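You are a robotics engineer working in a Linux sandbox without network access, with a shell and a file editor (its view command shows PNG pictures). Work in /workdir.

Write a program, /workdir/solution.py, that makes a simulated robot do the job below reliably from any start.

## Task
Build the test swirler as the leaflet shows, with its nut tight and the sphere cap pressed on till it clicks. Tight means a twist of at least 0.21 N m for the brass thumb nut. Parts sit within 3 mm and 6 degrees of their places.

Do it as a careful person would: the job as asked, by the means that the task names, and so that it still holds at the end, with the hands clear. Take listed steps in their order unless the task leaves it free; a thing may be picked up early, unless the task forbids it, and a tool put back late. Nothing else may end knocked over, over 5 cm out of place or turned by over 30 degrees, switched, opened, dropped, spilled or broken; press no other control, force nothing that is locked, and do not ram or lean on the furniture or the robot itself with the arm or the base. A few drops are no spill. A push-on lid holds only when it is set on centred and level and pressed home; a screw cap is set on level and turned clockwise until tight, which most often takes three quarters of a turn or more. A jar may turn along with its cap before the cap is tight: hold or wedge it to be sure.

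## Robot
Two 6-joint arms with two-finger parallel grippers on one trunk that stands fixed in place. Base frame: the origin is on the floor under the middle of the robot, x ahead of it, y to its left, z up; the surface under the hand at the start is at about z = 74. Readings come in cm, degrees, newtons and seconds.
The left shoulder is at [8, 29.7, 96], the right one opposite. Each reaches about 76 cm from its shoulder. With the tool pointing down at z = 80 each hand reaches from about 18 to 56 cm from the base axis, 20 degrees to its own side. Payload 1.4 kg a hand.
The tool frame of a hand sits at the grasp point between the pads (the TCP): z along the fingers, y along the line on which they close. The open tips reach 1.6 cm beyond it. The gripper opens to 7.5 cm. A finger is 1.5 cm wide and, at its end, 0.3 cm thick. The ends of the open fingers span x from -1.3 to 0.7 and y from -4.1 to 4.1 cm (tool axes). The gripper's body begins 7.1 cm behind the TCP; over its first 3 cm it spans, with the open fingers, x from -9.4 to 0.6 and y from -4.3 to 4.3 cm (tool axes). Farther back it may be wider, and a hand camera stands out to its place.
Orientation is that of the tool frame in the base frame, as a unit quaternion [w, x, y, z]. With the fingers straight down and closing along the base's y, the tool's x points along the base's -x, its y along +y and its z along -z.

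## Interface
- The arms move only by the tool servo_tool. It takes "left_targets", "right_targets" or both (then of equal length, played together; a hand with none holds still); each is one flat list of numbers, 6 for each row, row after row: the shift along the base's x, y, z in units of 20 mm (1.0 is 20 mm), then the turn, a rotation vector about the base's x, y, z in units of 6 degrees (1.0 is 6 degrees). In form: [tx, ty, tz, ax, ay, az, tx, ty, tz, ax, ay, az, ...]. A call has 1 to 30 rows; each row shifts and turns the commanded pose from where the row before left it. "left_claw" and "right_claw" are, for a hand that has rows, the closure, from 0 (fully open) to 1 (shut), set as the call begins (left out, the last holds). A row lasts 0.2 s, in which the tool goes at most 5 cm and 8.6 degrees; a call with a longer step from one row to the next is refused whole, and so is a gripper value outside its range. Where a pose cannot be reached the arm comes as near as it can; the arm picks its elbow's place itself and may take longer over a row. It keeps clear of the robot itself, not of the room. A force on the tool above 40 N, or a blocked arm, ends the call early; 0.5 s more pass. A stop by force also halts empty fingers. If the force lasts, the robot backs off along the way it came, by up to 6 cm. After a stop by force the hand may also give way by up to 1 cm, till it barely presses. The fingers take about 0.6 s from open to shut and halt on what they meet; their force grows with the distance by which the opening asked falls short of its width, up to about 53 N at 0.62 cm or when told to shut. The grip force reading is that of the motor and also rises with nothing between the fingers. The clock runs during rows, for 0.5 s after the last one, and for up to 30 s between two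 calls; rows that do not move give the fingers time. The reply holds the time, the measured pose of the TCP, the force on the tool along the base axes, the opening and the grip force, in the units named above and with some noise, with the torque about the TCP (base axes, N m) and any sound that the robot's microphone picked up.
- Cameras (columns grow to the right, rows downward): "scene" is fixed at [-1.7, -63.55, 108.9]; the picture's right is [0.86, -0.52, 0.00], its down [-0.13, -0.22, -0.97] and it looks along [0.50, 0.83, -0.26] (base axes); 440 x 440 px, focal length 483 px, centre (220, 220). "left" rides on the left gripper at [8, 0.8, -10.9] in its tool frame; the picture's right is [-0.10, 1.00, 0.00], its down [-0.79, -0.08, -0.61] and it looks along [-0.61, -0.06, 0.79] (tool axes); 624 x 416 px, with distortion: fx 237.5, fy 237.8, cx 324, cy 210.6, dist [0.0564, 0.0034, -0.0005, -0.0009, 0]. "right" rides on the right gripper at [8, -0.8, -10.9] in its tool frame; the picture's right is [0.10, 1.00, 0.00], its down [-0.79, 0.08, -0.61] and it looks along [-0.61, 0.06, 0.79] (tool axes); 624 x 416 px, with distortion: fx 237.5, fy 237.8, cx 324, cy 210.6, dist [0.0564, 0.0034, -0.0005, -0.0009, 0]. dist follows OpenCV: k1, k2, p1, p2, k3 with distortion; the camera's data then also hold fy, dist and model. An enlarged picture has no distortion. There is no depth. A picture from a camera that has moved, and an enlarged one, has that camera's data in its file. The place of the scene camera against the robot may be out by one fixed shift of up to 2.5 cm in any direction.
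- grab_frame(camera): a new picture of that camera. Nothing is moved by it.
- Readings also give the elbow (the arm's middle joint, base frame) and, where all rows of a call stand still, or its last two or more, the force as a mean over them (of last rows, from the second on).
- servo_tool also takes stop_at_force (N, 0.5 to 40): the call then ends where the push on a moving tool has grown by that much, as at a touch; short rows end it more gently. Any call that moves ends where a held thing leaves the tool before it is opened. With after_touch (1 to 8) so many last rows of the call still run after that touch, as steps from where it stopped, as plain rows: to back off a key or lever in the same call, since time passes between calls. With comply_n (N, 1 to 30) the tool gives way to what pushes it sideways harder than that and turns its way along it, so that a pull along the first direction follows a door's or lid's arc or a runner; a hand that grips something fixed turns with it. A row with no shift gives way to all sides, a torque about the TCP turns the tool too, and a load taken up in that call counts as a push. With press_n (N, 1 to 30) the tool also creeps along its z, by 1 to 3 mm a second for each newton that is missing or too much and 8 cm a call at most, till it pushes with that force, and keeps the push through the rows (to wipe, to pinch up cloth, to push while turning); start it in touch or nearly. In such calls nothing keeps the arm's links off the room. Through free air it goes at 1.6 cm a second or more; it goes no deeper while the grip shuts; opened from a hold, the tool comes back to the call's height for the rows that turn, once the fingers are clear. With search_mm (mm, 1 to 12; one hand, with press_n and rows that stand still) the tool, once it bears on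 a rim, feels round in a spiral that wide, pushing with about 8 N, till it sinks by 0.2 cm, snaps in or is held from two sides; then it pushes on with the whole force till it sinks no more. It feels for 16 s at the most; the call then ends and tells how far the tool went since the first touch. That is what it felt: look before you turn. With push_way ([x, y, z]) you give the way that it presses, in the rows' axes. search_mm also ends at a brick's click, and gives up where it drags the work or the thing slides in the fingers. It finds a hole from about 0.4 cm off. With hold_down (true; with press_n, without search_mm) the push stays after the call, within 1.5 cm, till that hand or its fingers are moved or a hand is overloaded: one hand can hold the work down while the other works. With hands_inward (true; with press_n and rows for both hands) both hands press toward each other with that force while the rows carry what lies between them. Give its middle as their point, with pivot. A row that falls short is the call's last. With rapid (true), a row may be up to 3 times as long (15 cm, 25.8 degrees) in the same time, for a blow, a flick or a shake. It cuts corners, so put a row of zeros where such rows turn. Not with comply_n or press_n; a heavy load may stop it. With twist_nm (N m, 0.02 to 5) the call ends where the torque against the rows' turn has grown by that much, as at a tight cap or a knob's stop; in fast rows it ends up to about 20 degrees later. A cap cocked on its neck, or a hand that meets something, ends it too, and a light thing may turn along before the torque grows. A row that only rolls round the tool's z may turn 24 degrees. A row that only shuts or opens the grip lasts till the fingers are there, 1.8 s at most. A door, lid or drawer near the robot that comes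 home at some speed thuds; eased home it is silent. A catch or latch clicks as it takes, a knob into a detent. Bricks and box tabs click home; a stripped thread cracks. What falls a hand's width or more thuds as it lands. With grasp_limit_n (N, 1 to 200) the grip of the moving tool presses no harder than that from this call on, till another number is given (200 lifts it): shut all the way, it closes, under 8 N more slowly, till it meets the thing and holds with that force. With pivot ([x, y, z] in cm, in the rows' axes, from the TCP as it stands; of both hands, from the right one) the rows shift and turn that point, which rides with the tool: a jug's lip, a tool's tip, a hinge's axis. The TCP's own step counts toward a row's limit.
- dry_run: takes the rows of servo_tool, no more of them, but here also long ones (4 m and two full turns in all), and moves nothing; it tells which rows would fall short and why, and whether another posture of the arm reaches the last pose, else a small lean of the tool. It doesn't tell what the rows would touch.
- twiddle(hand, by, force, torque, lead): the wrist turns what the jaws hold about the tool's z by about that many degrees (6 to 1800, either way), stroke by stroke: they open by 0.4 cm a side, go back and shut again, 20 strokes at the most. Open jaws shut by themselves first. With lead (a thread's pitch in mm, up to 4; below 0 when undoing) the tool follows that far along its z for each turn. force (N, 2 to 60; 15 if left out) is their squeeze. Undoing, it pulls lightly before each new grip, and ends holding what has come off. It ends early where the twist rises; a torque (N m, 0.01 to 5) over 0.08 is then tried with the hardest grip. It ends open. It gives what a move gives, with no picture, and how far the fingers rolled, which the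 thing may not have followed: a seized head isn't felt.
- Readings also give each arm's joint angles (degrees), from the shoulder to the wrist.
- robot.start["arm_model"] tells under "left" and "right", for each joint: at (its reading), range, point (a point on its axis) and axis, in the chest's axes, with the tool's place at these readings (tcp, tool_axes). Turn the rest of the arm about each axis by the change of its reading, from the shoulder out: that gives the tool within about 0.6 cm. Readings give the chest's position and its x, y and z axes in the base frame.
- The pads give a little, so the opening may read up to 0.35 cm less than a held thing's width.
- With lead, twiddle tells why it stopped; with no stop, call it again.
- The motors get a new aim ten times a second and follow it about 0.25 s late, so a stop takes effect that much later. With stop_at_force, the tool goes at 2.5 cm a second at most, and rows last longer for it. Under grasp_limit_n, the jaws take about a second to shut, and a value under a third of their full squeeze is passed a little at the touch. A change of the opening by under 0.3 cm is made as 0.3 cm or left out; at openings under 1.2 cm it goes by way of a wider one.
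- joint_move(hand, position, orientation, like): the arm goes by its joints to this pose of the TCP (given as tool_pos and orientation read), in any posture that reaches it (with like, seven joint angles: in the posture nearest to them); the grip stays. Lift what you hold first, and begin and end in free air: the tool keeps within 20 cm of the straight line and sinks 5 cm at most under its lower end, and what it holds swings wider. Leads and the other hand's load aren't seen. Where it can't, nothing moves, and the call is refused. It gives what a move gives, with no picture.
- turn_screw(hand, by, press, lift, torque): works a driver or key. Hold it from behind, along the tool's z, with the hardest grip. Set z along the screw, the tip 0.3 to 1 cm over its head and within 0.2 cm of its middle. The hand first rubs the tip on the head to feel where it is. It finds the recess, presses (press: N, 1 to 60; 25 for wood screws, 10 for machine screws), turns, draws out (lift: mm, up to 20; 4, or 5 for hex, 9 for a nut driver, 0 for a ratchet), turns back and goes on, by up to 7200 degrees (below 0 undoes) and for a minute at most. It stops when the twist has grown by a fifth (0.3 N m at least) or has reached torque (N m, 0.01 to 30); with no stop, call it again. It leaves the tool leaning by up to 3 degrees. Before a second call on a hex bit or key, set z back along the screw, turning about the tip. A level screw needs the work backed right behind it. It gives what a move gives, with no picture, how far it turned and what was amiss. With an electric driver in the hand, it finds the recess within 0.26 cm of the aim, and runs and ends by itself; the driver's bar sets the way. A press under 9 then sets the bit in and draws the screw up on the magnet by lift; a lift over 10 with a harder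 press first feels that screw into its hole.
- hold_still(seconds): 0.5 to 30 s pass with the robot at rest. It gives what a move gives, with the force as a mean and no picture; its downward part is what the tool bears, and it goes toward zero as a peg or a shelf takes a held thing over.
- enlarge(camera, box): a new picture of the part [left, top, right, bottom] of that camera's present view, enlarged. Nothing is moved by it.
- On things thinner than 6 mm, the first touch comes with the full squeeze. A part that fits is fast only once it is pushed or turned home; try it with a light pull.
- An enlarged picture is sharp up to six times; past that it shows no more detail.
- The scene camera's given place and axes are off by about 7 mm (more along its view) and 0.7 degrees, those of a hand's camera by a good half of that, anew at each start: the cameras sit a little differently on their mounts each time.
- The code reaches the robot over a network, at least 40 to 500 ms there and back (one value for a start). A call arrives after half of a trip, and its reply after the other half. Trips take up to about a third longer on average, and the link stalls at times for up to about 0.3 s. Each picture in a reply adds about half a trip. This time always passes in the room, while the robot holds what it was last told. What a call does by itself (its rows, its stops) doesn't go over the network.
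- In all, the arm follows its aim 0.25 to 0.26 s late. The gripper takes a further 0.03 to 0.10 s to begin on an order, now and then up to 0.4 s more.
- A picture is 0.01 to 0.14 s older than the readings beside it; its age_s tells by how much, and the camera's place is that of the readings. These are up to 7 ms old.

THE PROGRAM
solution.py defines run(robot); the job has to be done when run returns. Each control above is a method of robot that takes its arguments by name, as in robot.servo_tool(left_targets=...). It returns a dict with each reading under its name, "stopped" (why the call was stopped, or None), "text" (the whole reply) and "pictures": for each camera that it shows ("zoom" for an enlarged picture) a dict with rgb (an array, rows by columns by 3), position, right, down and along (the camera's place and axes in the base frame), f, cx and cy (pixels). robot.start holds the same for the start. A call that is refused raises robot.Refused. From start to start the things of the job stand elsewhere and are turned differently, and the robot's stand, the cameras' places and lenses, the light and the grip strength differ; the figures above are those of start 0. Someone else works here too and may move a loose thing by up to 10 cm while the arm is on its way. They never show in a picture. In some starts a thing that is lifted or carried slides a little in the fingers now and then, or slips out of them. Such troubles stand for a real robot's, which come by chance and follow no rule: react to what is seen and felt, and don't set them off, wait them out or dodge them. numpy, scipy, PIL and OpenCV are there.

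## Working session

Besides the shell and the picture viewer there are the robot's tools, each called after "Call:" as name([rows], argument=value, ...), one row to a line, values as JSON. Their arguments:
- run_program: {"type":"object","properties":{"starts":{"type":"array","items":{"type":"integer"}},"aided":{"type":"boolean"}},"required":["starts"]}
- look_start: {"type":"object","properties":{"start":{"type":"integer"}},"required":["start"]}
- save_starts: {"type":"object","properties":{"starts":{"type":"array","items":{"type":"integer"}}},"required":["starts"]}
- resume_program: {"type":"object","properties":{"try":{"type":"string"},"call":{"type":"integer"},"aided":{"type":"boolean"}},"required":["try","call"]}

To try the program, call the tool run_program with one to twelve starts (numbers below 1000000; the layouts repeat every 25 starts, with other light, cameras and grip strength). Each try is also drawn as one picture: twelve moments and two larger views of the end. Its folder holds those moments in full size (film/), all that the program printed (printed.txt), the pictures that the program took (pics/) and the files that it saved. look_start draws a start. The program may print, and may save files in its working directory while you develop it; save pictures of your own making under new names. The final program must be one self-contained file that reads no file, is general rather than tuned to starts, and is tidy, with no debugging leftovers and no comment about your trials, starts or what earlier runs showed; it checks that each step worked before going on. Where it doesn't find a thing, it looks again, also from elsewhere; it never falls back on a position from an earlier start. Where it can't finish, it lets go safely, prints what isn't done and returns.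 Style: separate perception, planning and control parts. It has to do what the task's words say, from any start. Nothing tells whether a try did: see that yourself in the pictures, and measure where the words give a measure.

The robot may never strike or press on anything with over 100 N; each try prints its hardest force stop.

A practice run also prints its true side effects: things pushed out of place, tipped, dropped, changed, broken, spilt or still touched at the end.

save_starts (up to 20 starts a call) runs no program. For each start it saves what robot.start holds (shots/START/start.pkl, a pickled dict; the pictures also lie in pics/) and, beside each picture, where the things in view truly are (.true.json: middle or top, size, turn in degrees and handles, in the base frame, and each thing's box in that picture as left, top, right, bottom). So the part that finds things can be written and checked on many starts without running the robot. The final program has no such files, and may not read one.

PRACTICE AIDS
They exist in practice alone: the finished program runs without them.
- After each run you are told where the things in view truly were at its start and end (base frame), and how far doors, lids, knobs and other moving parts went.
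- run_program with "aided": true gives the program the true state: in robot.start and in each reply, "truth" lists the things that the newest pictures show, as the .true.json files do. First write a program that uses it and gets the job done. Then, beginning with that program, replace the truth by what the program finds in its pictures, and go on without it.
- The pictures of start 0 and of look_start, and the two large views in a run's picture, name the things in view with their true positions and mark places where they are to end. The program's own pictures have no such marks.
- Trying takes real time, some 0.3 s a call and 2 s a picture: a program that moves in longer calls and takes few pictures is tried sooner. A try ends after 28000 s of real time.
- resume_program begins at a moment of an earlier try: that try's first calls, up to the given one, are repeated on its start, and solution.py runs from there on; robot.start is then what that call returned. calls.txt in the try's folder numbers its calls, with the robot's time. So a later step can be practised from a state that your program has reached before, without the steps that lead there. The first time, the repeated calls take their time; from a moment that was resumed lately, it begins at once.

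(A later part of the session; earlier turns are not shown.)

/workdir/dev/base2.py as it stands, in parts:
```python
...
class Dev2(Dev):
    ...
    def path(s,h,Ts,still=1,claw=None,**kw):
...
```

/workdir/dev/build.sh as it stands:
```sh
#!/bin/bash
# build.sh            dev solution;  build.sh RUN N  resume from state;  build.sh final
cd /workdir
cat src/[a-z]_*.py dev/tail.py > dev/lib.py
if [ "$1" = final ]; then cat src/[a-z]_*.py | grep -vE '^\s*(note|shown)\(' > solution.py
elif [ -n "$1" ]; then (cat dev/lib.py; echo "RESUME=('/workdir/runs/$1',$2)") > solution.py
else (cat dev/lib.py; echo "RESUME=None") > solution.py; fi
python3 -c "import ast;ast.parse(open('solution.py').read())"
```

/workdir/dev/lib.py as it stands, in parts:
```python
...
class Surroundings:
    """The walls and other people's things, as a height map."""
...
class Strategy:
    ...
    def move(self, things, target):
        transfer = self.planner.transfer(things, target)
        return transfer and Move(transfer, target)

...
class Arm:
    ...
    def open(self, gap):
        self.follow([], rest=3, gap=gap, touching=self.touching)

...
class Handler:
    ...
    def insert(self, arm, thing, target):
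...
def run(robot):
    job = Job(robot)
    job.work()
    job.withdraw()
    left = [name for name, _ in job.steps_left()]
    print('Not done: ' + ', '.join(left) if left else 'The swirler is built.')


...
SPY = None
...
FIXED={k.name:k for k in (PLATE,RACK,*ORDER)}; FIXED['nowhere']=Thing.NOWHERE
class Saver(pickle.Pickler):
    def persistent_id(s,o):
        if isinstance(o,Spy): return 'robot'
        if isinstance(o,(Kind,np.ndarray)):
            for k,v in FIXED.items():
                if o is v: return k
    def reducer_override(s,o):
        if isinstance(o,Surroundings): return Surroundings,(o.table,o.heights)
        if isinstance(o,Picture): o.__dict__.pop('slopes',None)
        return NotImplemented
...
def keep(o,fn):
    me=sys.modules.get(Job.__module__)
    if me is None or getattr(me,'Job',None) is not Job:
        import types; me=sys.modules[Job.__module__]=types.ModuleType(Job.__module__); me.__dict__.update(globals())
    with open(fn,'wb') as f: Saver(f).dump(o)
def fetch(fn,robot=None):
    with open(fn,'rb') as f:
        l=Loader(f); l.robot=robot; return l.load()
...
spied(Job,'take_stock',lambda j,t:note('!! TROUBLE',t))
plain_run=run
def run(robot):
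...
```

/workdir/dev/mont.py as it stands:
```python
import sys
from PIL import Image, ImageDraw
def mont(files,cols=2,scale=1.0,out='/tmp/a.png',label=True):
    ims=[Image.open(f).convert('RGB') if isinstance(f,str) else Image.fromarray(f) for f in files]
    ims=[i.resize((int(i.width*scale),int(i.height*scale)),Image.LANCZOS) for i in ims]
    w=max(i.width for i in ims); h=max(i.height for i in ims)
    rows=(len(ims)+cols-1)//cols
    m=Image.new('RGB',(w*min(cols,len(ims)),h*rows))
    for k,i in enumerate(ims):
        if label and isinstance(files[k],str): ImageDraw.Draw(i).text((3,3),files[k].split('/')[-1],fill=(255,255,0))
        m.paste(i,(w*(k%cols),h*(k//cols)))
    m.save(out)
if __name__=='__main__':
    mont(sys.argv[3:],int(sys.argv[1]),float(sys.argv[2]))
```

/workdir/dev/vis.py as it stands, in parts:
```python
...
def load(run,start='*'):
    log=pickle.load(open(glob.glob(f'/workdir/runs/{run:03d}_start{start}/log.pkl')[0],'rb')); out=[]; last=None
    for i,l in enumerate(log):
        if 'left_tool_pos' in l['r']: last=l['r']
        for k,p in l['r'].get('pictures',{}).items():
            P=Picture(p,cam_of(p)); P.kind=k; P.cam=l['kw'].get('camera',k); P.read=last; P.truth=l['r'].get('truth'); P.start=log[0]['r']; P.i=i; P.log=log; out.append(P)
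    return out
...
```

Call:
run_program(starts=[0,1,7,9])

```text
start 0: the program ran to its end; ended at 404 s after 185 calls; force stops 0; side effects: vane is still touched; picture: runs/022_start0/film.png
truly, at the start (base frame, cm): swirler back plate middle [44.6, 13.3, 80.8], turned -177.0 degrees; swirler vane middle [39.5, 41.4, 76.5], turned -112.0 degrees; swirler vane middle [36.9, 35.1, 76.5], turned -112.0 degrees; swirler vane middle [43.0, 40.0, 76.5], turned -112.0 degrees; swirler vane middle [40.5, 33.7, 76.5], turned -112.0 degrees; swirler vane middle [46.6, 38.5, 76.5], turned -112.0 degrees; swirler vane middle [44.0, 32.2, 76.5], turned -112.0 degrees; swirler vane middle [50.1, 37.1, 76.5], turned -112.0 degrees; swirler vane middle [47.5, 30.8, 76.5], turned -112.0 degrees; swirler vane middle [53.6, 35.7, 76.5], turned -112.0 degrees; swirler hub middle [61.7, 17.5, 76.7], turned 96.0 degrees; swirler shroud middle [49.9, -5.6, 76.0], turned 76.0 degrees; neck plug middle [34.0, -13.4, 75.1], turned 98.0 degrees; clamp collar middle [49.4, -26.6, 74.4], turned 89.0 degrees; brass thumb nut middle [31.2, 6.3, 74.7], turned -164.0 degrees; sphere cap middle [37.8, -0.4, 75.0], turned 42.0 degrees
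truly, at the end (base frame, cm): swirler back plate middle [44.6, 13.3, 80.8], turned -177.0 degrees; swirler vane middle [39.5, 41.4, 76.5], turned -112.0 degrees; swirler vane middle [24.6, 29.9, 96.1], turned 179.0 degrees; swirler vane middle [43.0, 40.0, 76.5], turned -112.0 degrees; swirler vane middle [40.5, 33.7, 76.5], turned -112.0 degrees; swirler vane middle [46.5, 38.5, 76.5], turned -112.0 degrees; swirler vane middle [44.0, 32.2, 76.5], turned -112.0 degrees; swirler vane middle [50.1, 37.1, 76.5], turned -112.0 degrees; swirler vane middle [47.5, 30.8, 76.5], turned -112.0 degrees; swirler vane middle [53.6, 35.7, 76.5], turned -112.0 degrees; swirler hub middle [44.6, 13.2, 78.1], turned 95.0 degrees; swirler shroud middle [49.9, -5.6, 76.0], turned 76.0 degrees; neck plug middle [34.0, -13.4, 75.1], turned 98.0 degrees; clamp collar middle [49.4, -26.6, 74.4], turned 89.0 degrees; brass thumb nut middle [31.2, 6.3, 74.7], turned -164.0 degrees; sphere cap middle [37.8, -0.4, 75.0], turned 42.0 degrees
Trouble: the vane is not in the fingers
Trouble: the vane is not in the fingers
Trouble: the vane is not in the fingers
Trouble: the vane is not in the fingers
Trouble: the vane is not in the fingers
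Trouble: the vane is not in the fingers
Trouble: the vane is not in the fingers
Trouble: the vane is not in the fingers
Trouble: the vane is not in the fingers
Trouble: the vane is not in the fingers
Trouble: the vane is not in the fingers
Trouble: the vane is not in the fingers
Not done: vane put on, shroud put on, neck plug put on, collar put on, nut put on, nut tightened, sphere cap put on

start 1: the program ran to its end; ended at 44 s after 50 calls; force stops 0; side effects: none; picture: runs/022_start1/film.png
truly, at the start (base frame, cm): swirler back plate middle [49.8, 22.4, 80.8], turned -99.0 degrees; swirler vane middle [44.2, 48.3, 76.5], turned -75.0 degrees; swirler vane middle [46.0, 41.7, 76.5], turned -75.0 degrees; swirler vane middle [47.9, 49.2, 76.5], turned -75.0 degrees; swirler vane middle [49.6, 42.7, 76.5], turned -75.0 degrees; swirler vane middle [51.6, 50.2, 76.5], turned -75.0 degrees; swirler vane middle [53.3, 43.6, 76.5], turned -75.0 degrees; swirler vane middle [55.3, 51.2, 76.5], turned -75.0 degrees; swirler vane middle [57.0, 44.6, 76.5], turned -75.0 degrees; swirler vane middle [58.9, 52.1, 76.5], turned -75.0 degrees; swirler hub middle [31.1, 14.7, 76.7], turned 67.0 degrees; swirler shroud middle [55.1, 1.0, 76.0], turned -138.0 degrees; neck plug middle [31.0, 2.3, 75.1], turned 79.0 degrees; clamp collar middle [37.6, 11.0, 74.4], turned 160.0 degrees; brass thumb nut middle [62.5, 20.5, 74.7], turned 170.0 degrees; sphere cap middle [38.8, 1.0, 75.0], turned 38.0 degrees
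truly, at the end (base frame, cm): swirler back plate middle [49.8, 22.4, 80.8], turned -99.0 degrees; swirler vane middle [44.2, 48.3, 76.5], turned -75.0 degrees; swirler vane middle [46.0, 41.7, 76.5], turned -75.0 degrees; swirler vane middle [47.9, 49.2, 76.5], turned -75.0 degrees; swirler vane middle [49.6, 42.7, 76.5], turned -75.0 degrees; swirler vane middle [51.6, 50.2, 76.5], turned -75.0 degrees; swirler vane middle [53.3, 43.6, 76.5], turned -75.0 degrees; swirler vane middle [55.3, 51.2, 76.5], turned -75.0 degrees; swirler vane middle [57.0, 44.6, 76.5], turned -75.0 degrees; swirler vane middle [58.9, 52.1, 76.5], turned -75.0 degrees; swirler hub middle [31.1, 14.7, 76.7], turned 67.0 degrees; swirler shroud middle [55.1, 1.0, 76.0], turned -138.0 degrees; neck plug middle [31.0, 2.3, 75.1], turned 79.0 degrees; clamp collar middle [37.6, 11.0, 74.4], turned 160.0 degrees; brass thumb nut middle [62.5, 20.5, 74.7], turned 170.0 degrees; sphere cap middle [38.8, 1.0, 75.0], turned 38.0 degrees
Trouble: the left camera does not show the fingers
Trouble: the left camera does not show the fingers
Trouble: the left camera does not show the fingers
Trouble: the left camera does not show the fingers
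Trouble: the left camera does not show the fingers
Trouble: the left camera does not show the fingers
Trouble: the left camera does not show the fingers
Trouble: the left camera does not show the fingers
Trouble: the left camera does not show the fingers
Trouble: the left camera does not show the fingers
Trouble: the left camera does not show the fingers
Trouble: the left camera does not show the fingers
Not done: hub put on, vane put on, shroud put on, neck plug put on, collar put on, nut put on, nut tightened, sphere cap put on

start 7: the program ran to its end; ended at 326 s after 164 calls; force stops 0; side effects: swirler hub is still touched; picture: runs/022_start7/film.png
truly, at the start (base frame, cm): swirler back plate middle [48.4, 5.0, 80.8], turned -78.0 degrees; swirler vane middle [38.0, 28.4, 76.5], turned -97.0 degrees; swirler vane middle [37.2, 21.6, 76.5], turned -97.0 degrees; swirler vane middle [41.8, 27.9, 76.5], turned -97.0 degrees; swirler vane middle [41.0, 21.1, 76.5], turned -97.0 degrees; swirler vane middle [45.6, 27.4, 76.5], turned -97.0 degrees; swirler vane middle [44.8, 20.7, 76.5], turned -97.0 degrees; swirler vane middle [49.4, 27.0, 76.5], turned -97.0 degrees; swirler vane middle [48.5, 20.2, 76.5], turned -97.0 degrees; swirler vane middle [53.1, 26.5, 76.5], turned -97.0 degrees; swirler hub middle [64.9, 36.5, 76.7], turned 45.0 degrees; swirler shroud middle [48.3, -12.9, 76.0], turned 6.0 degrees; neck plug middle [70.3, 23.8, 75.1], turned -174.0 degrees; clamp collar middle [36.8, -2.3, 74.4], turned 139.0 degrees; brass thumb nut middle [40.5, -24.0, 74.7], turned 31.0 degrees; sphere cap middle [46.4, -25.2, 75.0], turned -175.0 degrees
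truly, at the end (base frame, cm): swirler back plate middle [41.2, 7.4, 80.8], turned -80.0 degrees; swirler vane middle [38.0, 28.4, 76.5], turned -97.0 degrees; swirler vane middle [37.2, 21.6, 76.5], turned -97.0 degrees; swirler vane middle [41.8, 27.9, 76.5], turned -97.0 degrees; swirler vane middle [41.0, 21.1, 76.5], turned -97.0 degrees; swirler vane middle [45.6, 27.4, 76.5], turned -97.0 degrees; swirler vane middle [44.8, 20.7, 76.5], turned -97.0 degrees; swirler vane middle [49.4, 27.0, 76.5], turned -97.0 degrees; swirler vane middle [48.5, 20.2, 76.5], turned -97.0 degrees; swirler vane middle [53.1, 26.5, 76.5], turned -97.0 degrees; swirler hub middle [24.0, 30.0, 94.7], turned 48.0 degrees; swirler shroud middle [48.3, -12.9, 76.0], turned 6.0 degrees; neck plug middle [70.3, 23.8, 75.1], turned -174.0 degrees; clamp collar middle [36.8, -2.3, 74.4], turned 139.0 degrees; brass thumb nut middle [40.5, -24.0, 74.7], turned 31.0 degrees; sphere cap middle [46.4, -25.2, 75.0], turned -175.0 degrees
Trouble: the hub is not in the fingers
Trouble: the hub is not in the fingers
Trouble: the hub is not in the fingers
Trouble: the hub is not in the fingers
Trouble: the hub is not in the fingers
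Trouble: the hub is not in the fingers
Trouble: the hub is not in the fingers
Trouble: the hub is not in the fingers
Trouble: the hub is not in the fingers
Trouble: the hub is not in the fingers
Trouble: the hub is not in the fingers
Trouble: the hub is not in the fingers
Not done: hub put on, vane put on, shroud put on, neck plug put on, collar put on, nut put on, nut tightened, sphere cap put on

start 9: the program ran to its end; ended at 996 s after 612 calls; force stops 0; side effects: vane is still touched; picture: runs/022_start9/film.png
truly, at the start (base frame, cm): swirler back plate middle [62.5, 8.6, 80.8], turned -2.0 degrees; swirler vane middle [49.1, 32.9, 76.5], turned -104.0 degrees; swirler vane middle [47.4, 26.3, 76.5], turned -104.0 degrees; swirler vane middle [52.7, 32.0, 76.5], turned -104.0 degrees; swirler vane middle [51.1, 25.4, 76.5], turned -104.0 degrees; swirler vane middle [56.4, 31.1, 76.5], turned -104.0 degrees; swirler vane middle [54.8, 24.5, 76.5], turned -104.0 degrees; swirler vane middle [60.1, 30.2, 76.5], turned -104.0 degrees; swirler vane middle [58.5, 23.6, 76.5], turned -104.0 degrees; swirler vane middle [63.8, 29.3, 76.5], turned -104.0 degrees; swirler hub middle [50.2, 12.2, 76.7], turned 122.0 degrees; swirler shroud middle [54.5, -22.9, 76.0], turned -97.0 degrees; neck plug middle [37.9, 8.6, 75.1], turned -127.0 degrees; clamp collar middle [41.4, -8.0, 74.4], turned -151.0 degrees; brass thumb nut middle [47.8, -11.1, 74.7], turned -103.0 degrees; sphere cap middle [39.4, -20.1, 75.0], turned -55.0 degrees
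truly, at the end (base frame, cm): swirler back plate middle [36.9, 19.6, 80.8], turned 0.0 degrees; swirler vane middle [37.6, 24.2, 76.5], turned -70.0 degrees; swirler vane middle [40.5, 16.6, 76.5], turned 170.0 degrees; swirler vane middle [52.7, 32.0, 76.5], turned -104.0 degrees; swirler vane middle [41.6, 19.6, 76.5], turned -150.0 degrees; swirler vane middle [24.8, 30.2, 97.0], turned 2.0 degrees; swirler vane middle [34.5, 15.5, 76.5], turned 90.0 degrees; swirler vane middle [60.0, 30.2, 76.5], turned -104.0 degrees; swirler vane middle [58.4, 23.6, 76.5], turned -104.0 degrees; swirler vane middle [63.7, 29.3, 76.5], turned -104.0 degrees; swirler hub middle [36.9, 19.6, 78.1], turned -43.0 degrees; swirler shroud middle [54.5, -22.9, 76.0], turned -97.0 degrees; neck plug middle [37.9, 8.6, 75.1], turned -127.0 degrees; clamp collar middle [41.4, -8.0, 74.4], turned -151.0 degrees; brass thumb nut middle [47.8, -11.1, 74.7], turned -103.0 degrees; sphere cap middle [39.4, -20.1, 75.0], turned -55.0 degrees
Trouble: the vane is not in the fingers
Trouble: the vane is not in the fingers
Trouble: the vane does not go in
Trouble: the vane does not go in
Trouble: the vane does not go in
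Trouble: the vane does not go in
Trouble: the vane is not in the fingers
Trouble: the vane does not go in
Trouble: the vane is not in the fingers
Trouble: the vane is not in the fingers
Trouble: the vane is not in the fingers
Trouble: the vane is not in the fingers
Not done: vane put on, shroud put on, neck plug put on, collar put on, nut put on, nut tightened, sphere cap put on
```

```bash
cd /workdir; ls -la --time-style=full-iso runs/022_*/{start,log}.pkl | awk '{print $7,$9}'; dev/brief.sh runs/022_start{0,7,9} | cut -c1-420; head -8 runs/022_start1/notes.txt; grep -h 'fit held' runs/022_start0/notes.txt | head -5;  grep -h 'fit held' runs/022_start7/notes.txt | head -3
```

```text
17:13:36.699469273 runs/022_start0/log.pkl
17:08:42.747810723 runs/022_start0/start.pkl
17:09:27.411257468 runs/022_start1/log.pkl
17:08:46.177576846 runs/022_start1/start.pkl
17:12:51.949891296 runs/022_start7/log.pkl
17:08:44.900261102 runs/022_start7/start.pkl
17:22:18.301223275 runs/022_start9/log.pkl
17:08:45.875312950 runs/022_start9/start.pkl
=== runs/022_start0

96 hub(63,18)l c1.9 w2.0 l35/35 >plate in0.1 h0.0 s(0.13 -0.05 -0.01 1)
119 vane(37,35)l c0.3 w0.5 l0/0 >plate slid(0.02 -0.28 -1) {133 !! TROUBLE the vane is not in the fingers} {135 !! TROUBLE the vane is not in the fingers} {137 !! TROUBLE the vane is not in the fingers} {139 !! TROUBLE the vane is not in the fingers} {141 !! TROUBLE the vane is not in the fingers} {147 !! TROUBLE the vane is not in the fingers} in0.3 s(0.08 0.01 0.11 0)
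158 vane(37,35)l c0.3 w0.5 l0/0 >plate {172 !! TROUBLE the vane is not in the fingers} {174 !! TROUBLE the vane is not in the fingers} {176 !! TROUBLE the vane is not in the fingers} {178 !! TROUBLE the vane is not in the fingers} {180 !! TROUBLE the vane is not in the fingers} {182 !! TROUBLE the vane is not in the fingers}
185 ## end 404.30 cpu 52.63
=== runs/022_start7

97 plate(48,5)l c0.9 w0.8 l15/15 >(41,7,0)
114 hub(65,37)l c1.9 w2.0 l35/35 >plate slid(-0.03 -0.26 1) {126 !! TROUBLE the hub is not in the fingers} slid(0.08 0.45 -1) {129 !! TROUBLE the hub is not in the fingers} slid(-0.07 0.35 -2) {132 !! TROUBLE the hub is not in the fingers} {135 !! TROUBLE the hub is not in the fingers} slid(0.02 0.28 -1) {138 !! TROUBLE the hub is not in the fingers} slid(0.01 0.38 -2) {141 !! TROUBLE the hub is not in the fingers} {
164 ## end 326.10 cpu 51.96
=== runs/022_start9

97 plate(63,7)l c1.9 w0.8 l48/48 >(37,19,0)
114 hub(50,11)l c1.5 w2.0 l25/25 >plate in0.0 h-0.0 s(0.01 0.02 0.05 0)
135 vane(48,25)l c0.3 w0.5 l0/0 >plate in0.7 s(0.03 0.01 0.11 1)
154 vane(51,24)l c0.4 w0.5 l0/0 >plate {166 !! TROUBLE the vane is not in the fingers} in0.4 s(0.00 -0.04 0.14 1)
178 vane(47,25)l c0.4 w0.5 l0/0 >plate {190 !! TROUBLE the vane is not in the fingers} in0.3 s(0.04 0.07 0.08 0)
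204 vane(47,25)l c0.4 w0.5 l0/0 >plate in0.4 s(0.02 0.00 0.11 0)
224 vane(55,23)l c0.5 w0.5 l0/0 >plate in1.4 in1.3 in1.3 in1.4 {267 !! TROUBLE the vane does not go in} in0.4 s(0.06 -0.05 0.11 1)
280 vane(47,25)l c0.4 w0.5 l0/0 >plate {299 STOP stopped in row 9 (left hand): the force on the tool changed by as much as was asked; the commanded po} in1.5 in1.4 in1.4 in1.4 {330 !! TROUBLE the vane does not go in} in0.4 s(0.03 0.04 0.18 1)
344 vane(47,25)l c0.4 w0.5 l0/0 >plate slid(-0.26 -0.04 0) in1.2 in1.4 in1.4 {390 STOP stopped in row 8 (left hand): the force on the tool changed by as much as was asked; the commanded po} in1.4 {391 !! TROUBLE the vane does not go in} in0.3 s(0.05 -0.04 0.29 1)
406 vane(47,25)l c0.4 w0.5 l0/0 >plate in1.4 in1.4 in1.4 in1.4 {454 !! TROUBLE the vane does not go in} in0.3 s(0.03 -0.01 0.17 1)
469 vane(47,25)l c0.4 w0.5 l0/0 >plate slid(-0.40 0.01 0) {478 !! TROUBLE the vane is not in the fingers} slid(-0.34 -0.05 -1) in0.3 s(0.07 -0.05 0.11 1)
489 vane(47,25)l c0.4 w0.5 l0/0 >plate in1.4 in1.3 in1.4 in1.4 {539 !! TROUBLE the vane does not go in} in0.4 s(0.05 -0.05 0.22 0)
553 vane(47,25)l c0.4 w0.5 l0/0 >plate in0.4 s(0.07 -0.02 0.25 0)
574 vane(49,32)l c0.5 w3.6 l0/0 >plate in0.6 s(0.00 -0.04 0.06 0)
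593 vane(56,30)l c1.1 w0.5 l15/15 >plate {602 !! TROUBLE the vane is not in the fingers} {604 !! TROUBLE the vane is not in the fingers} {606 !! TROUBLE the vane is not in the fingers} {608 !! TROUBLE the vane is not in the fingers}
612 ## end 996.00 cpu 105.80
0 ## clock 0 cpu 1.09 hub put on
3   fit fingers 0.52 147 [0.22 -0.19 0.26 -0.20 0.13 1.27]
4   fit fingers 0.50 147 [0.19 -0.18 0.34 -0.09 0.51 1.18]
5   fit fingers 0.50 146 [0.22 -0.19 0.29 -0.06 0.52 1.15]
5 !! TROUBLE the left camera does not show the fingers
5 ## clock 4.70 cpu 1.42 hub put on
7   fit fingers 0.50 147 [0.22 -0.19 0.30 -0.22 0.37 1.09]
8   fit fingers 0.55 146 [0.24 -0.18 0.21 -0.13 0.04 1.40]
106   fit held hub 0.59 791 [0.05 -0.10 -0.22 0.04 0.70 -0.02]
109   fit held hub 0.59 767 [0.01 -0.00 -0.02 -0.05 -0.01 0.04]
129   fit held vane 0.41 20 [0.02 0.00 -0.28 -0.00 -0.95 0.00]
133   fit held vane 0.34 18 [-0.05 0.00 0.15 -0.00 1.06 -0.00]
135   fit held vane 0.34 20 [0.07 -0.00 -0.01 0.00 -1.77 -0.00]
109   fit held back plate 0.66 1390 [-0.00 -0.09 -0.08 0.12 0.27 0.15]
123   fit held hub 0.56 800 [-0.03 -0.08 -0.26 0.43 0.55 -0.30]
126   fit held hub 0.20 779 [-0.15 -0.01 -0.05 -0.22 -3.31 0.16]
```

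```bash
cd /workdir; python3 dev/mont.py 3 0.8 runs/022_start0/fits/{0129_vane,0133_vane,0145_vane}.jpg runs/022_start7/fits/{0123_hub,0126_hub,0129_hub}.jpg runs/022_start1/fits/0003_fingers.jpg runs/022_start9/fits/{0166_vane,0602_vane}.jpg || ls runs/022_start0/fits | tail -30
```

```text
0108_plate.jpg
0109_hub.jpg
0119_hub.jpg
0119_plate.jpg
0123_rack.jpg
0129_vane.jpg
0132_plate.jpg
0133_vane.jpg
0135_vane.jpg
0137_vane.jpg
0139_vane.jpg
0141_vane.jpg
0143_vane.jpg
0146_rack.jpg
0147_vane.jpg
0149_vane.jpg
0151_rack.jpg
0152_vane.jpg
0158_rack.jpg
0158_vane.jpg
0161_rack.jpg
0168_vane.jpg
0171_plate.jpg
0172_vane.jpg
0174_vane.jpg
0176_vane.jpg
0178_vane.jpg
0180_vane.jpg
0182_vane.jpg
0184_vane.jpgTraceback (most recent call last):
  File "/workdir/dev/mont.py", line 14, in <module>
    mont(sys.argv[3:],int(sys.argv[1]),float(sys.argv[2]))
    ~~~~^^^^^^^^^^^^^^^^^^^^^^^^^^^^^^^^^^^^^^^^^^^^^^^^^^
  File "/workdir/dev/mont.py", line 4, in mont
    ims=[Image.open(f).convert('RGB') if isinstance(f,str) else Image.fromarray(f) for f in files]
         ~~~~~~~~~~^^^
    fp = builtins.open(filename, "rb")
FileNotFoundError: [Errno 2] No such file or directory: 'runs/022_start0/fits/0145_vane.jpg'
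```

```bash
cd /workdir; python3 dev/mont.py 3 0.8 runs/022_start0/fits/{0129_vane,0133_vane,0172_vane}.jpg runs/022_start7/fits/{0123_hub,0126_hub,0129_hub}.jpg runs/022_start1/fits/0003_fingers.jpg runs/022_start9/fits/{0166_vane,0602_vane}.jpg; ls runs/022_start0/pics | head -8
```

```text
000_left.json
000_left.png
000_right.json
000_right.png
000_scene.json
000_scene.png
004_zoom.json
004_zoom.png
```

View /tmp/a.png

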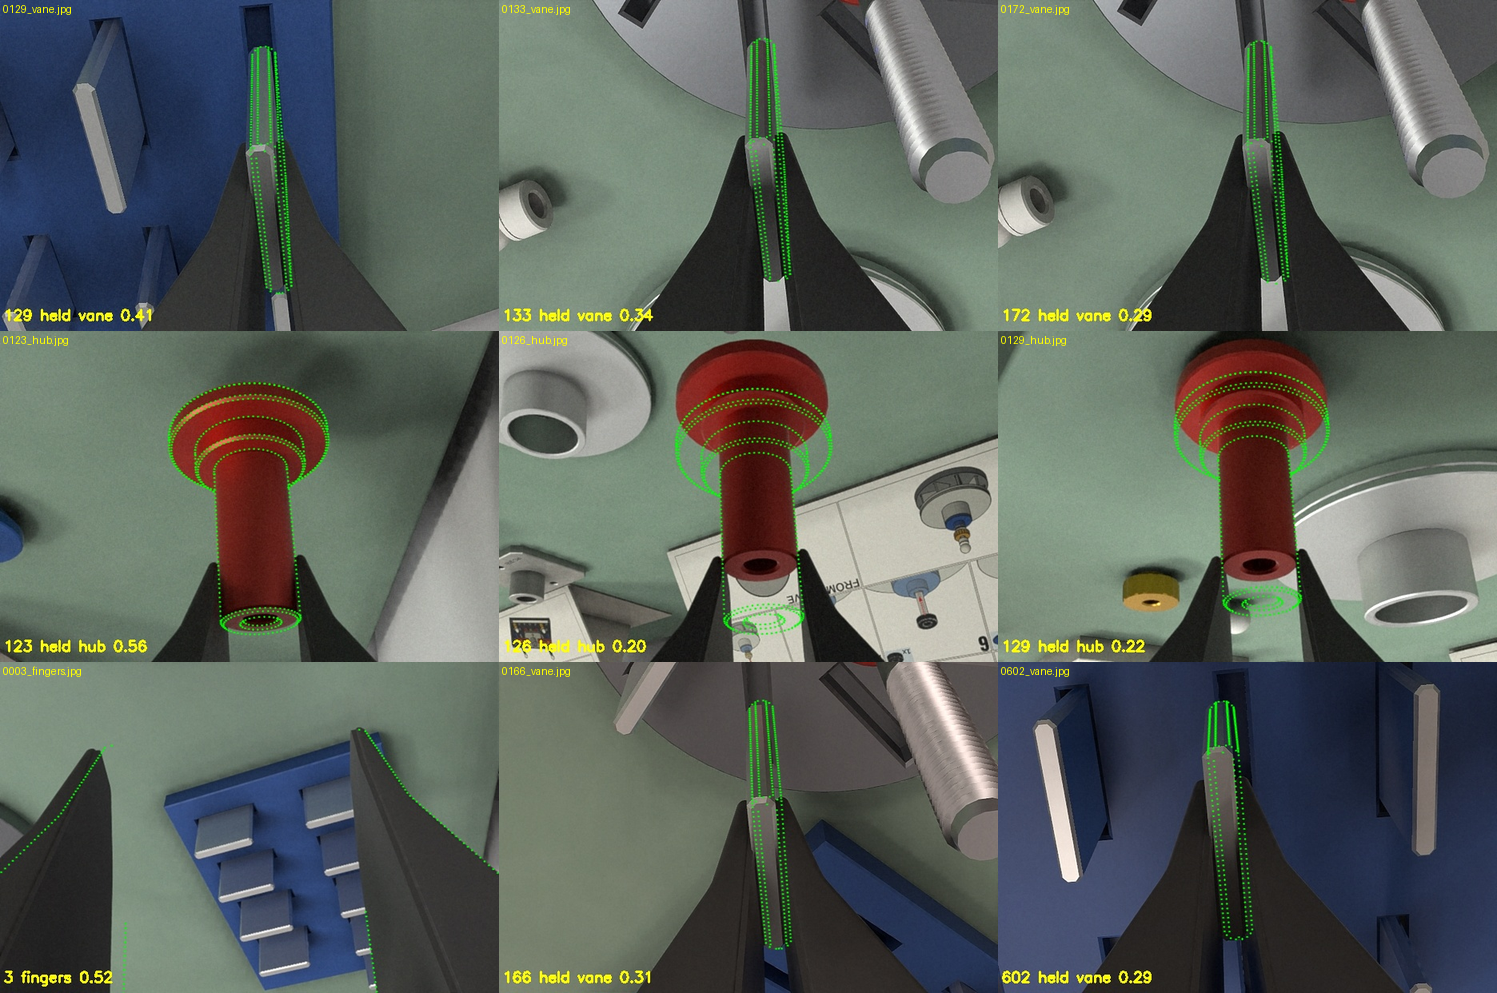

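```bash
cd /workdir; awk '$1>=224 && $1<=268' runs/022_start9/notes.txt | cut -c1-130; ls runs/022_start9/fits | awk -F_ '$1>=230 && $1<=245'
```

```text
224   fit back plate 0.74 1262 [-0.01 -0.02 -0.16 0.39 0.44 0.04]
224   fit vane 0.78 176 [0.02 0.00 0.11 0.03 0.37 0.06]
224 seated [0.02 0.00 0.11 0.03 0.37 0.06]
224 ## clock 401.90 cpu 55.14 vane put on
224 == vane [54.72 23.24 76.44] left cost 0.45 w 0.50 lean 0.00 0.00 to back plate
227   fit rack 0.61 1489 [0.09 0.11 -0.24 -0.23 0.55 0.13]
231 shut vane 0.42 0.50 [0.06 -0.01 -0.14] [0.07 0.02 -0.15 -0.19 0.11 0.52]
232 lifted [-0.20 0.04 2.81 0.03 0.72 -0.01] [0.3, 0.1, -0.6]
233   fit held vane 0.41 20 [-0.09 -0.00 -0.05 0.00 -0.01 -0.00]
236   fit back plate 0.70 1524 [0.26 -0.01 -0.11 0.16 0.45 0.01]
237   fit held vane 0.42 20 [0.02 -0.00 -0.01 -0.00 0.18 -0.00]
241 mouth [-0.02 0.04 -0.03 -0.03 0.05 0.27]
242 in [0.03 -0.03 1.35 0.13 -0.11 0.27] [-1.4, 0.1, 10.4]
245   fit back plate 0.70 1502 [-0.04 -0.11 -0.10 0.04 0.35 -0.15]
246   fit held vane 0.45 20 [-0.00 0.00 -0.01 0.00 -0.28 0.00]
248 mouth [-0.04 0.02 -0.14 0.14 -0.01 -0.22]
249 in [0.06 -0.04 1.34 0.13 -0.17 -0.22] [-1.2, 0.9, 9.6]
252   fit back plate 0.70 1478 [-0.05 -0.04 -0.09 0.00 0.40 -0.09]
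253   fit held vane 0.67 341 [0.00 -0.12 0.01 -0.19 0.37 -0.14]
257 mouth [0.04 -0.01 -0.05 0.07 0.08 0.01]
258 in [0.10 -0.07 1.33 0.07 0.08 0.01] [-0.8, -0.4, 9.1]
261   fit back plate 0.72 1472 [0.02 0.01 -0.10 0.01 0.38 0.07]
262   fit held vane 0.76 342 [0.02 -0.00 -0.03 0.05 -1.18 0.01]
265 mouth [-0.02 0.03 -0.14 0.33 -0.02 -0.07]
266 in [0.03 -0.04 1.42 0.42 0.06 0.10] [-1.8, 0.9, 10.1]
267 !! TROUBLE the vane does not go in
268 ## clock 468.90 cpu 60.79 vane put on
0233_vane.jpg
0236_plate.jpg
0237_vane.jpg
0245_plate.jpg
```

```bash
cd /workdir; python3 dev/mont.py 3 0.85 runs/022_start9/fits/{0233_vane,0236_plate,0237_vane,0253_vane,0262_vane}.jpg runs/022_start9/pics/237_zoom.png;  grep -h 'fit held vane' runs/022_start9/notes.txt | awk '{printf "%s:%s/%s(y%s) ",$1,$5,$6,$8}'; echo;  grep -h 'fit held' runs/021_start8/notes.txt | awk '{printf "%s:%s %s/%s(y%s) ",$1,$4,$5,$6,$8}'; head -12 runs/022_start9/notes.txt
```

```text
144:0.40/20(y0.00) 147:0.39/20(y0.00) 163:0.39/20(y-0.00) 166:0.31/20(y-0.00) 168:0.38/20(y-0.00) 171:0.70/341(y-0.12) 187:0.38/20(y-0.00) 190:0.34/20(y-0.00) 192:0.36/20(y-0.00) 195:0.41/20(y-0.00) 213:0.43/20(y-0.00) 216:0.37/20(y-0.00) 233:0.41/20(y-0.00) 237:0.42/20(y-0.00) 246:0.45/20(y0.00) 253:0.67/341(y-0.12) 262:0.76/342(y-0.00) 269:0.68/341(y0.00) 273:0.72/339(y-0.00) 289:0.43/20(y0.00) 293:0.74/346(y-0.12) 303:0.74/342(y-0.00) 313:0.76/342(y-0.00) 324:0.77/342(y0.00) 332:0.66/342(y0.00) 336:0.71/342(y-0.00) 353:0.42/20(y0.00) 357:0.67/335(y-0.12) 367:0.76/346(y0.00) 376:0.69/339(y0.00) 384:0.77/339(y-0.00) 393:0.73/339(y0.00) 397:0.76/339(y-0.00) 415:0.40/20(y-0.00) 419:0.43/20(y-0.00) 430:0.67/370(y-0.09) 438:0.76/346(y-0.03) 447:0.76/342(y-0.00) 456:0.73/342(y-0.00) 460:0.71/342(y0.00) 478:0.34/20(y0.00) 480:0.70/331(y-0.12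) 483:0.72/338(y0.00) 498:0.42/20(y-0.00) 502:0.43/20(y-0.00) 513:0.68/370(y-0.09) 524:0.71/458(y-0.00) 534:0.71/370(y0.00) 541:0.67/458(y-0.00) 545:0.71/344(y-0.03) 562:0.44/20(y0.00) 566:0.75/428(y-0.12) 584:0.59/578(y-0.06) 587:0.61/563(y-0.00) 602:0.29/25(y0.00) 604:0.28/25(y-0.00) 606:0.30/25(y-0.00) 608:0.33/25(y-0.00) 610:0.29/25(y-0.00) 
108:back plate/0.75(y[-0.04) 123:hub 0.79/1064(y-0.03) 126:hub 0.75/1079(y0.00) 144:vane 0.67/458(y-0.04) 148:vane 0.73/453(y0.01) 168:vane 0.67/458(y-0.04) 171:vane 0.69/458(y0.00) 186:vane 0.60/519(y0.01) 189:vane 0.62/514(y-0.00) 205:vane 0.66/458(y-0.04) 209:vane 0.65/458(y0.00) 227:vane 0.60/510(y-0.03) 230:vane 0.63/519(y0.00) 241:vane 0.62/519(y0.00) 261:vane 0.67/446(y-0.03) 264:vane 0.65/458(y0.00) 283:vane 0.71/448(y-0.03) 286:vane 0.68/453(y-0.00) 305:back plate/0.68(y[0.02) 320:vane 0.67/458(y-0.03) 323:vane 0.67/453(y0.00) 341:vane 0.66/496(y-0.03) 344:vane 0.63/464(y0.00) 362:vane 0.69/458(y-0.03) 365:vane 0.65/453(y0.00) 386:shroud 0.82/1069(y-0.02) 389:shroud 0.82/1069(y0.00) 402:shroud 0.82/1145(y-0.02) 406:shroud 0.81/1154(y-0.00) 426:neck plug/0.69(y[0.02) 429:neck plug/0.73(y[0.00) 449:collar 0.70/413(y0.08) 463:collar 0.58/387(y-0.02) 466:collar 0.64/390(y-0.01) 483:nut 0.72/326(y-0.02) 486:nut 0.73/328(y-0.00) 496:nut 0.72/328(y0.00) 624:sphere cap/0.68(y[-0.06) 627:sphere cap/0.73(y[-0.05) 0 ## clock 0 cpu 1.03 hub put on
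3   fit fingers 0.93 135 [0.08 0.43 -0.26 0.06 0.20 0.05]
3   surprise 1.19
5   fit fingers 0.82 182 [0.02 0.00 -0.02 0.03 0.03 0.03]
5   surprise 0.13
9   fit fingers 0.93 133 [-0.25 -0.07 -0.04 0.07 0.33 -0.40]
9   surprise 0.95
11   fit fingers 0.83 185 [0.02 -0.00 -0.02 -0.02 0.08 -0.09]
11   surprise 0.28
33   fit back plate 0.34 987 [-2.03 -1.09 -0.75 -1.69 0.03 -1.26]
35   fit back plate 0.78 909 [-0.12 0.08 -0.19 -0.44 0.94 -6.67]
35   surprise 0.38Traceback (most recent call last):
  File "/workdir/dev/mont.py", line 14, in <module>
    mont(sys.argv[3:],int(sys.argv[1]),float(sys.argv[2]))
    ~~~~^^^^^^^^^^^^^^^^^^^^^^^^^^^^^^^^^^^^^^^^^^^^^^^^^^
  File "/workdir/dev/mont.py", line 4, in mont
    ims=[Image.open(f).convert('RGB') if isinstance(f,str) else Image.fromarray(f) for f in files]
         ~~~~~~~~~~^^^
    fp = builtins.open(filename, "rb")
FileNotFoundError: [Errno 2] No such file or directory: 'runs/022_start9/pics/237_zoom.png'
```

View /tmp/a.png

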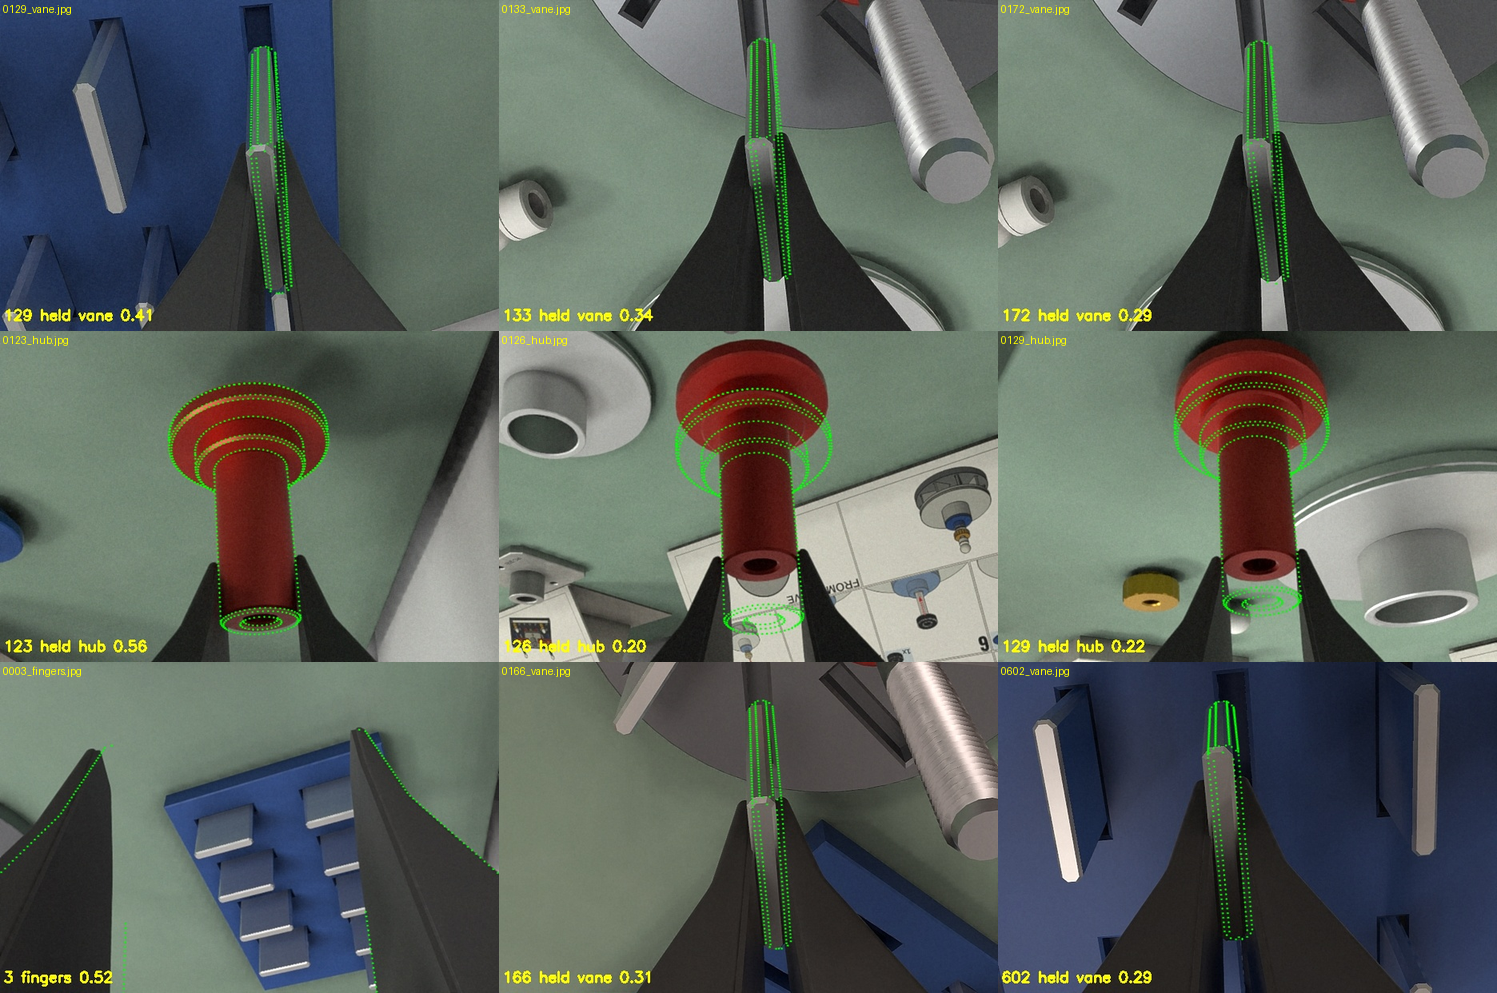

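```bash
cd /workdir; python3 dev/mont.py 3 0.85 runs/022_start9/fits/{0233_vane,0236_plate,0237_vane,0253_vane,0262_vane,0261_plate}.jpg && echo ok; ls runs/022_start9/pics | wc -l;  ls runs/022_start9/pics | tail -4
```

```text
ok
354
663_zoom.json
663_zoom.png
665_zoom.json
665_zoom.png
```

View /tmp/a.png

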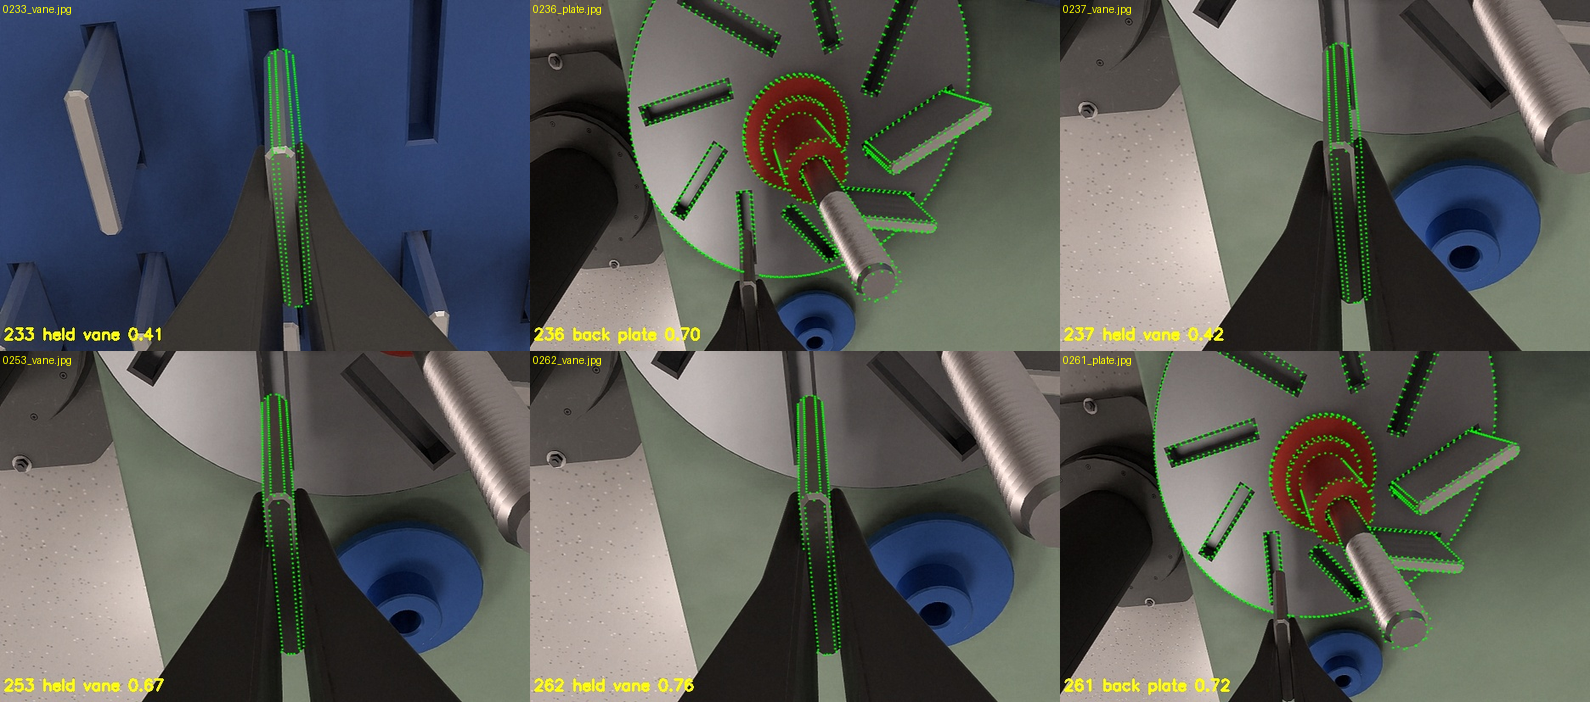

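```bash
cd /workdir; cat runs/022_start9/pics/004_zoom.json | tr -d ' \n' | cut -c1-900; echo; head -12 runs/022_start9/calls.txt | cut -c1-150; ls runs/022_start9/pics | head -20 | tr '\n' ' '
```

```text
{"position":[22.24,25.97,106.97],"right":[0.0964,0.9954,-0.0048],"down":[0.7881,-0.0734,0.6111],"along":[0.6079,-0.0627,-0.7916],"f":771.8,"cx":298.9,"cy":211.9,"age_s":0.03}

1 5.6 s servo_tool
2 6.9 s servo_tool
3 7.0 s enlarge
4 8.4 s servo_tool
5 8.5 s enlarge
6 10.2 s servo_tool
7 12.0 s servo_tool
8 13.3 s servo_tool
9 13.4 s enlarge
10 14.9 s servo_tool
11 14.9 s enlarge
12 16.4 s servo_tool
000_left.json 000_left.png 000_right.json 000_right.png 000_scene.json 000_scene.png 004_zoom.json 004_zoom.png 006_zoom.json 006_zoom.png 011_zoom.json 011_zoom.png 013_zoom.json 013_zoom.png 017_left.json 017_left.png 019_left.json 019_left.png 022_left.json 022_left.png 
```

```bash
cd /workdir; python3 - <<'EOF'
s=open('dev/tail.py').read()
s=s.replace("return Surroundings,(o.table,o.heights)","return lazy_surroundings,(o.table,o.heights.astype(np.uint8))")
s=s.replace("class Saver(","""_S={}
def lazy_surroundings(t,h):
    k=hash(h.tobytes())
    if k not in _S: _S[k]=Surroundings(t,h.astype(float))
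    return _S[k]
class Saver(""")
s=s.replace("plain_run=run","""DEPTH=[0]
def eyed(name):
    plain=getattr(Eyes,name)
    def f(self,*a,**k):
        if SPY is not None and not DEPTH[0]:
            os.makedirs('eyes',exist_ok=True); keep((self,a,k),'eyes/%04d_%s.pkl'%(SPY.n,name))
        DEPTH[0]+=1
        try: return plain(self,*a,**k)
        finally: DEPTH[0]-=1
    setattr(Eyes,name,f)
for _n in ('fingers','sight_plate','standing','identify','locate','held','seated'): eyed(_n)
class Replay:
    Refused=KeyError
    def __init__(s,folder,n=0):
        import glob
        s.start=fetch(folder+'/start.pkl'); s.n=n; s.log={l[0]:l for l in pickle.load(open(folder+'/log.pkl','rb'))}
        files=sorted((f for f in glob.glob(folder+'/pics/*.png') if '/000_' not in f),key=lambda f:int(f.split('/')[-1].split('_')[0]))
        calls=[k for k,l in s.log.items() if l[1] in ('enlarge','grab_frame')]
        s.files=dict(zip(calls,files[-len(calls):]))
    def data(s,n):
        import json
        f=s.files[n]; d=json.load(open(f[:-3]+'json')); d['rgb']=cv2.imread(f)[...,::-1].copy(); return d
    def __getattr__(s,name):
        def f(**kw):
            s.n+=1; _,was,kw0,r=s.log[s.n]; assert was==name,(s.n,was,name)
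            if s.n in s.files: r=dict(r,pictures={'zoom' if name=='enlarge' else kw['camera']:s.data(s.n)})
            return r
        return f
_R={}
def look(fn):
    \"\"\"eyes, args, kwargs of a saved measurement, with a robot that replays its pictures\"\"\"
    folder=os.path.dirname(os.path.dirname(fn))
    if folder not in _R: _R[folder]=Replay(folder)
    _R[folder].n=int(os.path.basename(fn)[:4]); return fetch(fn,_R[folder])
plain_run=run""")
open('dev/tail.py','w').write(s)
EOF
dev/build.sh; cat > /tmp/regen.py <<'EOF'
import sys,os,shutil; sys.path.insert(0,'/workdir/dev')
import lib; from lib import *
src=sys.argv[1]; w='/tmp/regen_'+os.path.basename(src); shutil.rmtree(w,ignore_errors=True); os.makedirs(w); os.chdir(w)
lib.RESUME=None; lib.shown=lambda *a:None; lib.run(Replay(src)); shutil.move('eyes',src+'/eyes'); print(open('notes.txt').read()[-200:])
EOF
export OMP_NUM_THREADS=1 OPENBLAS_NUM_THREADS=1
(python3 /tmp/regen.py /workdir/runs/022_start9 2>&1 | tail -3) & (for s in 0 7 1; do python3 /tmp/regen.py /workdir/runs/022_start$s 2>&1 | tail -3; done); wait; ls runs/022_start9/eyes | wc -l
```

```text
182 !! TROUBLE the vane is not in the fingers
185 ## end 404.30 cpu 46.48

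608 !! TROUBLE the vane is not in the fingers
612 ## end 996.00 cpu 91.22

159 !! TROUBLE the hub is not in the fingers
164 ## end 326.10 cpu 46.37

49 !! TROUBLE the left camera does not show the fingers
50 ## end 43.50 cpu 4.51

152
```

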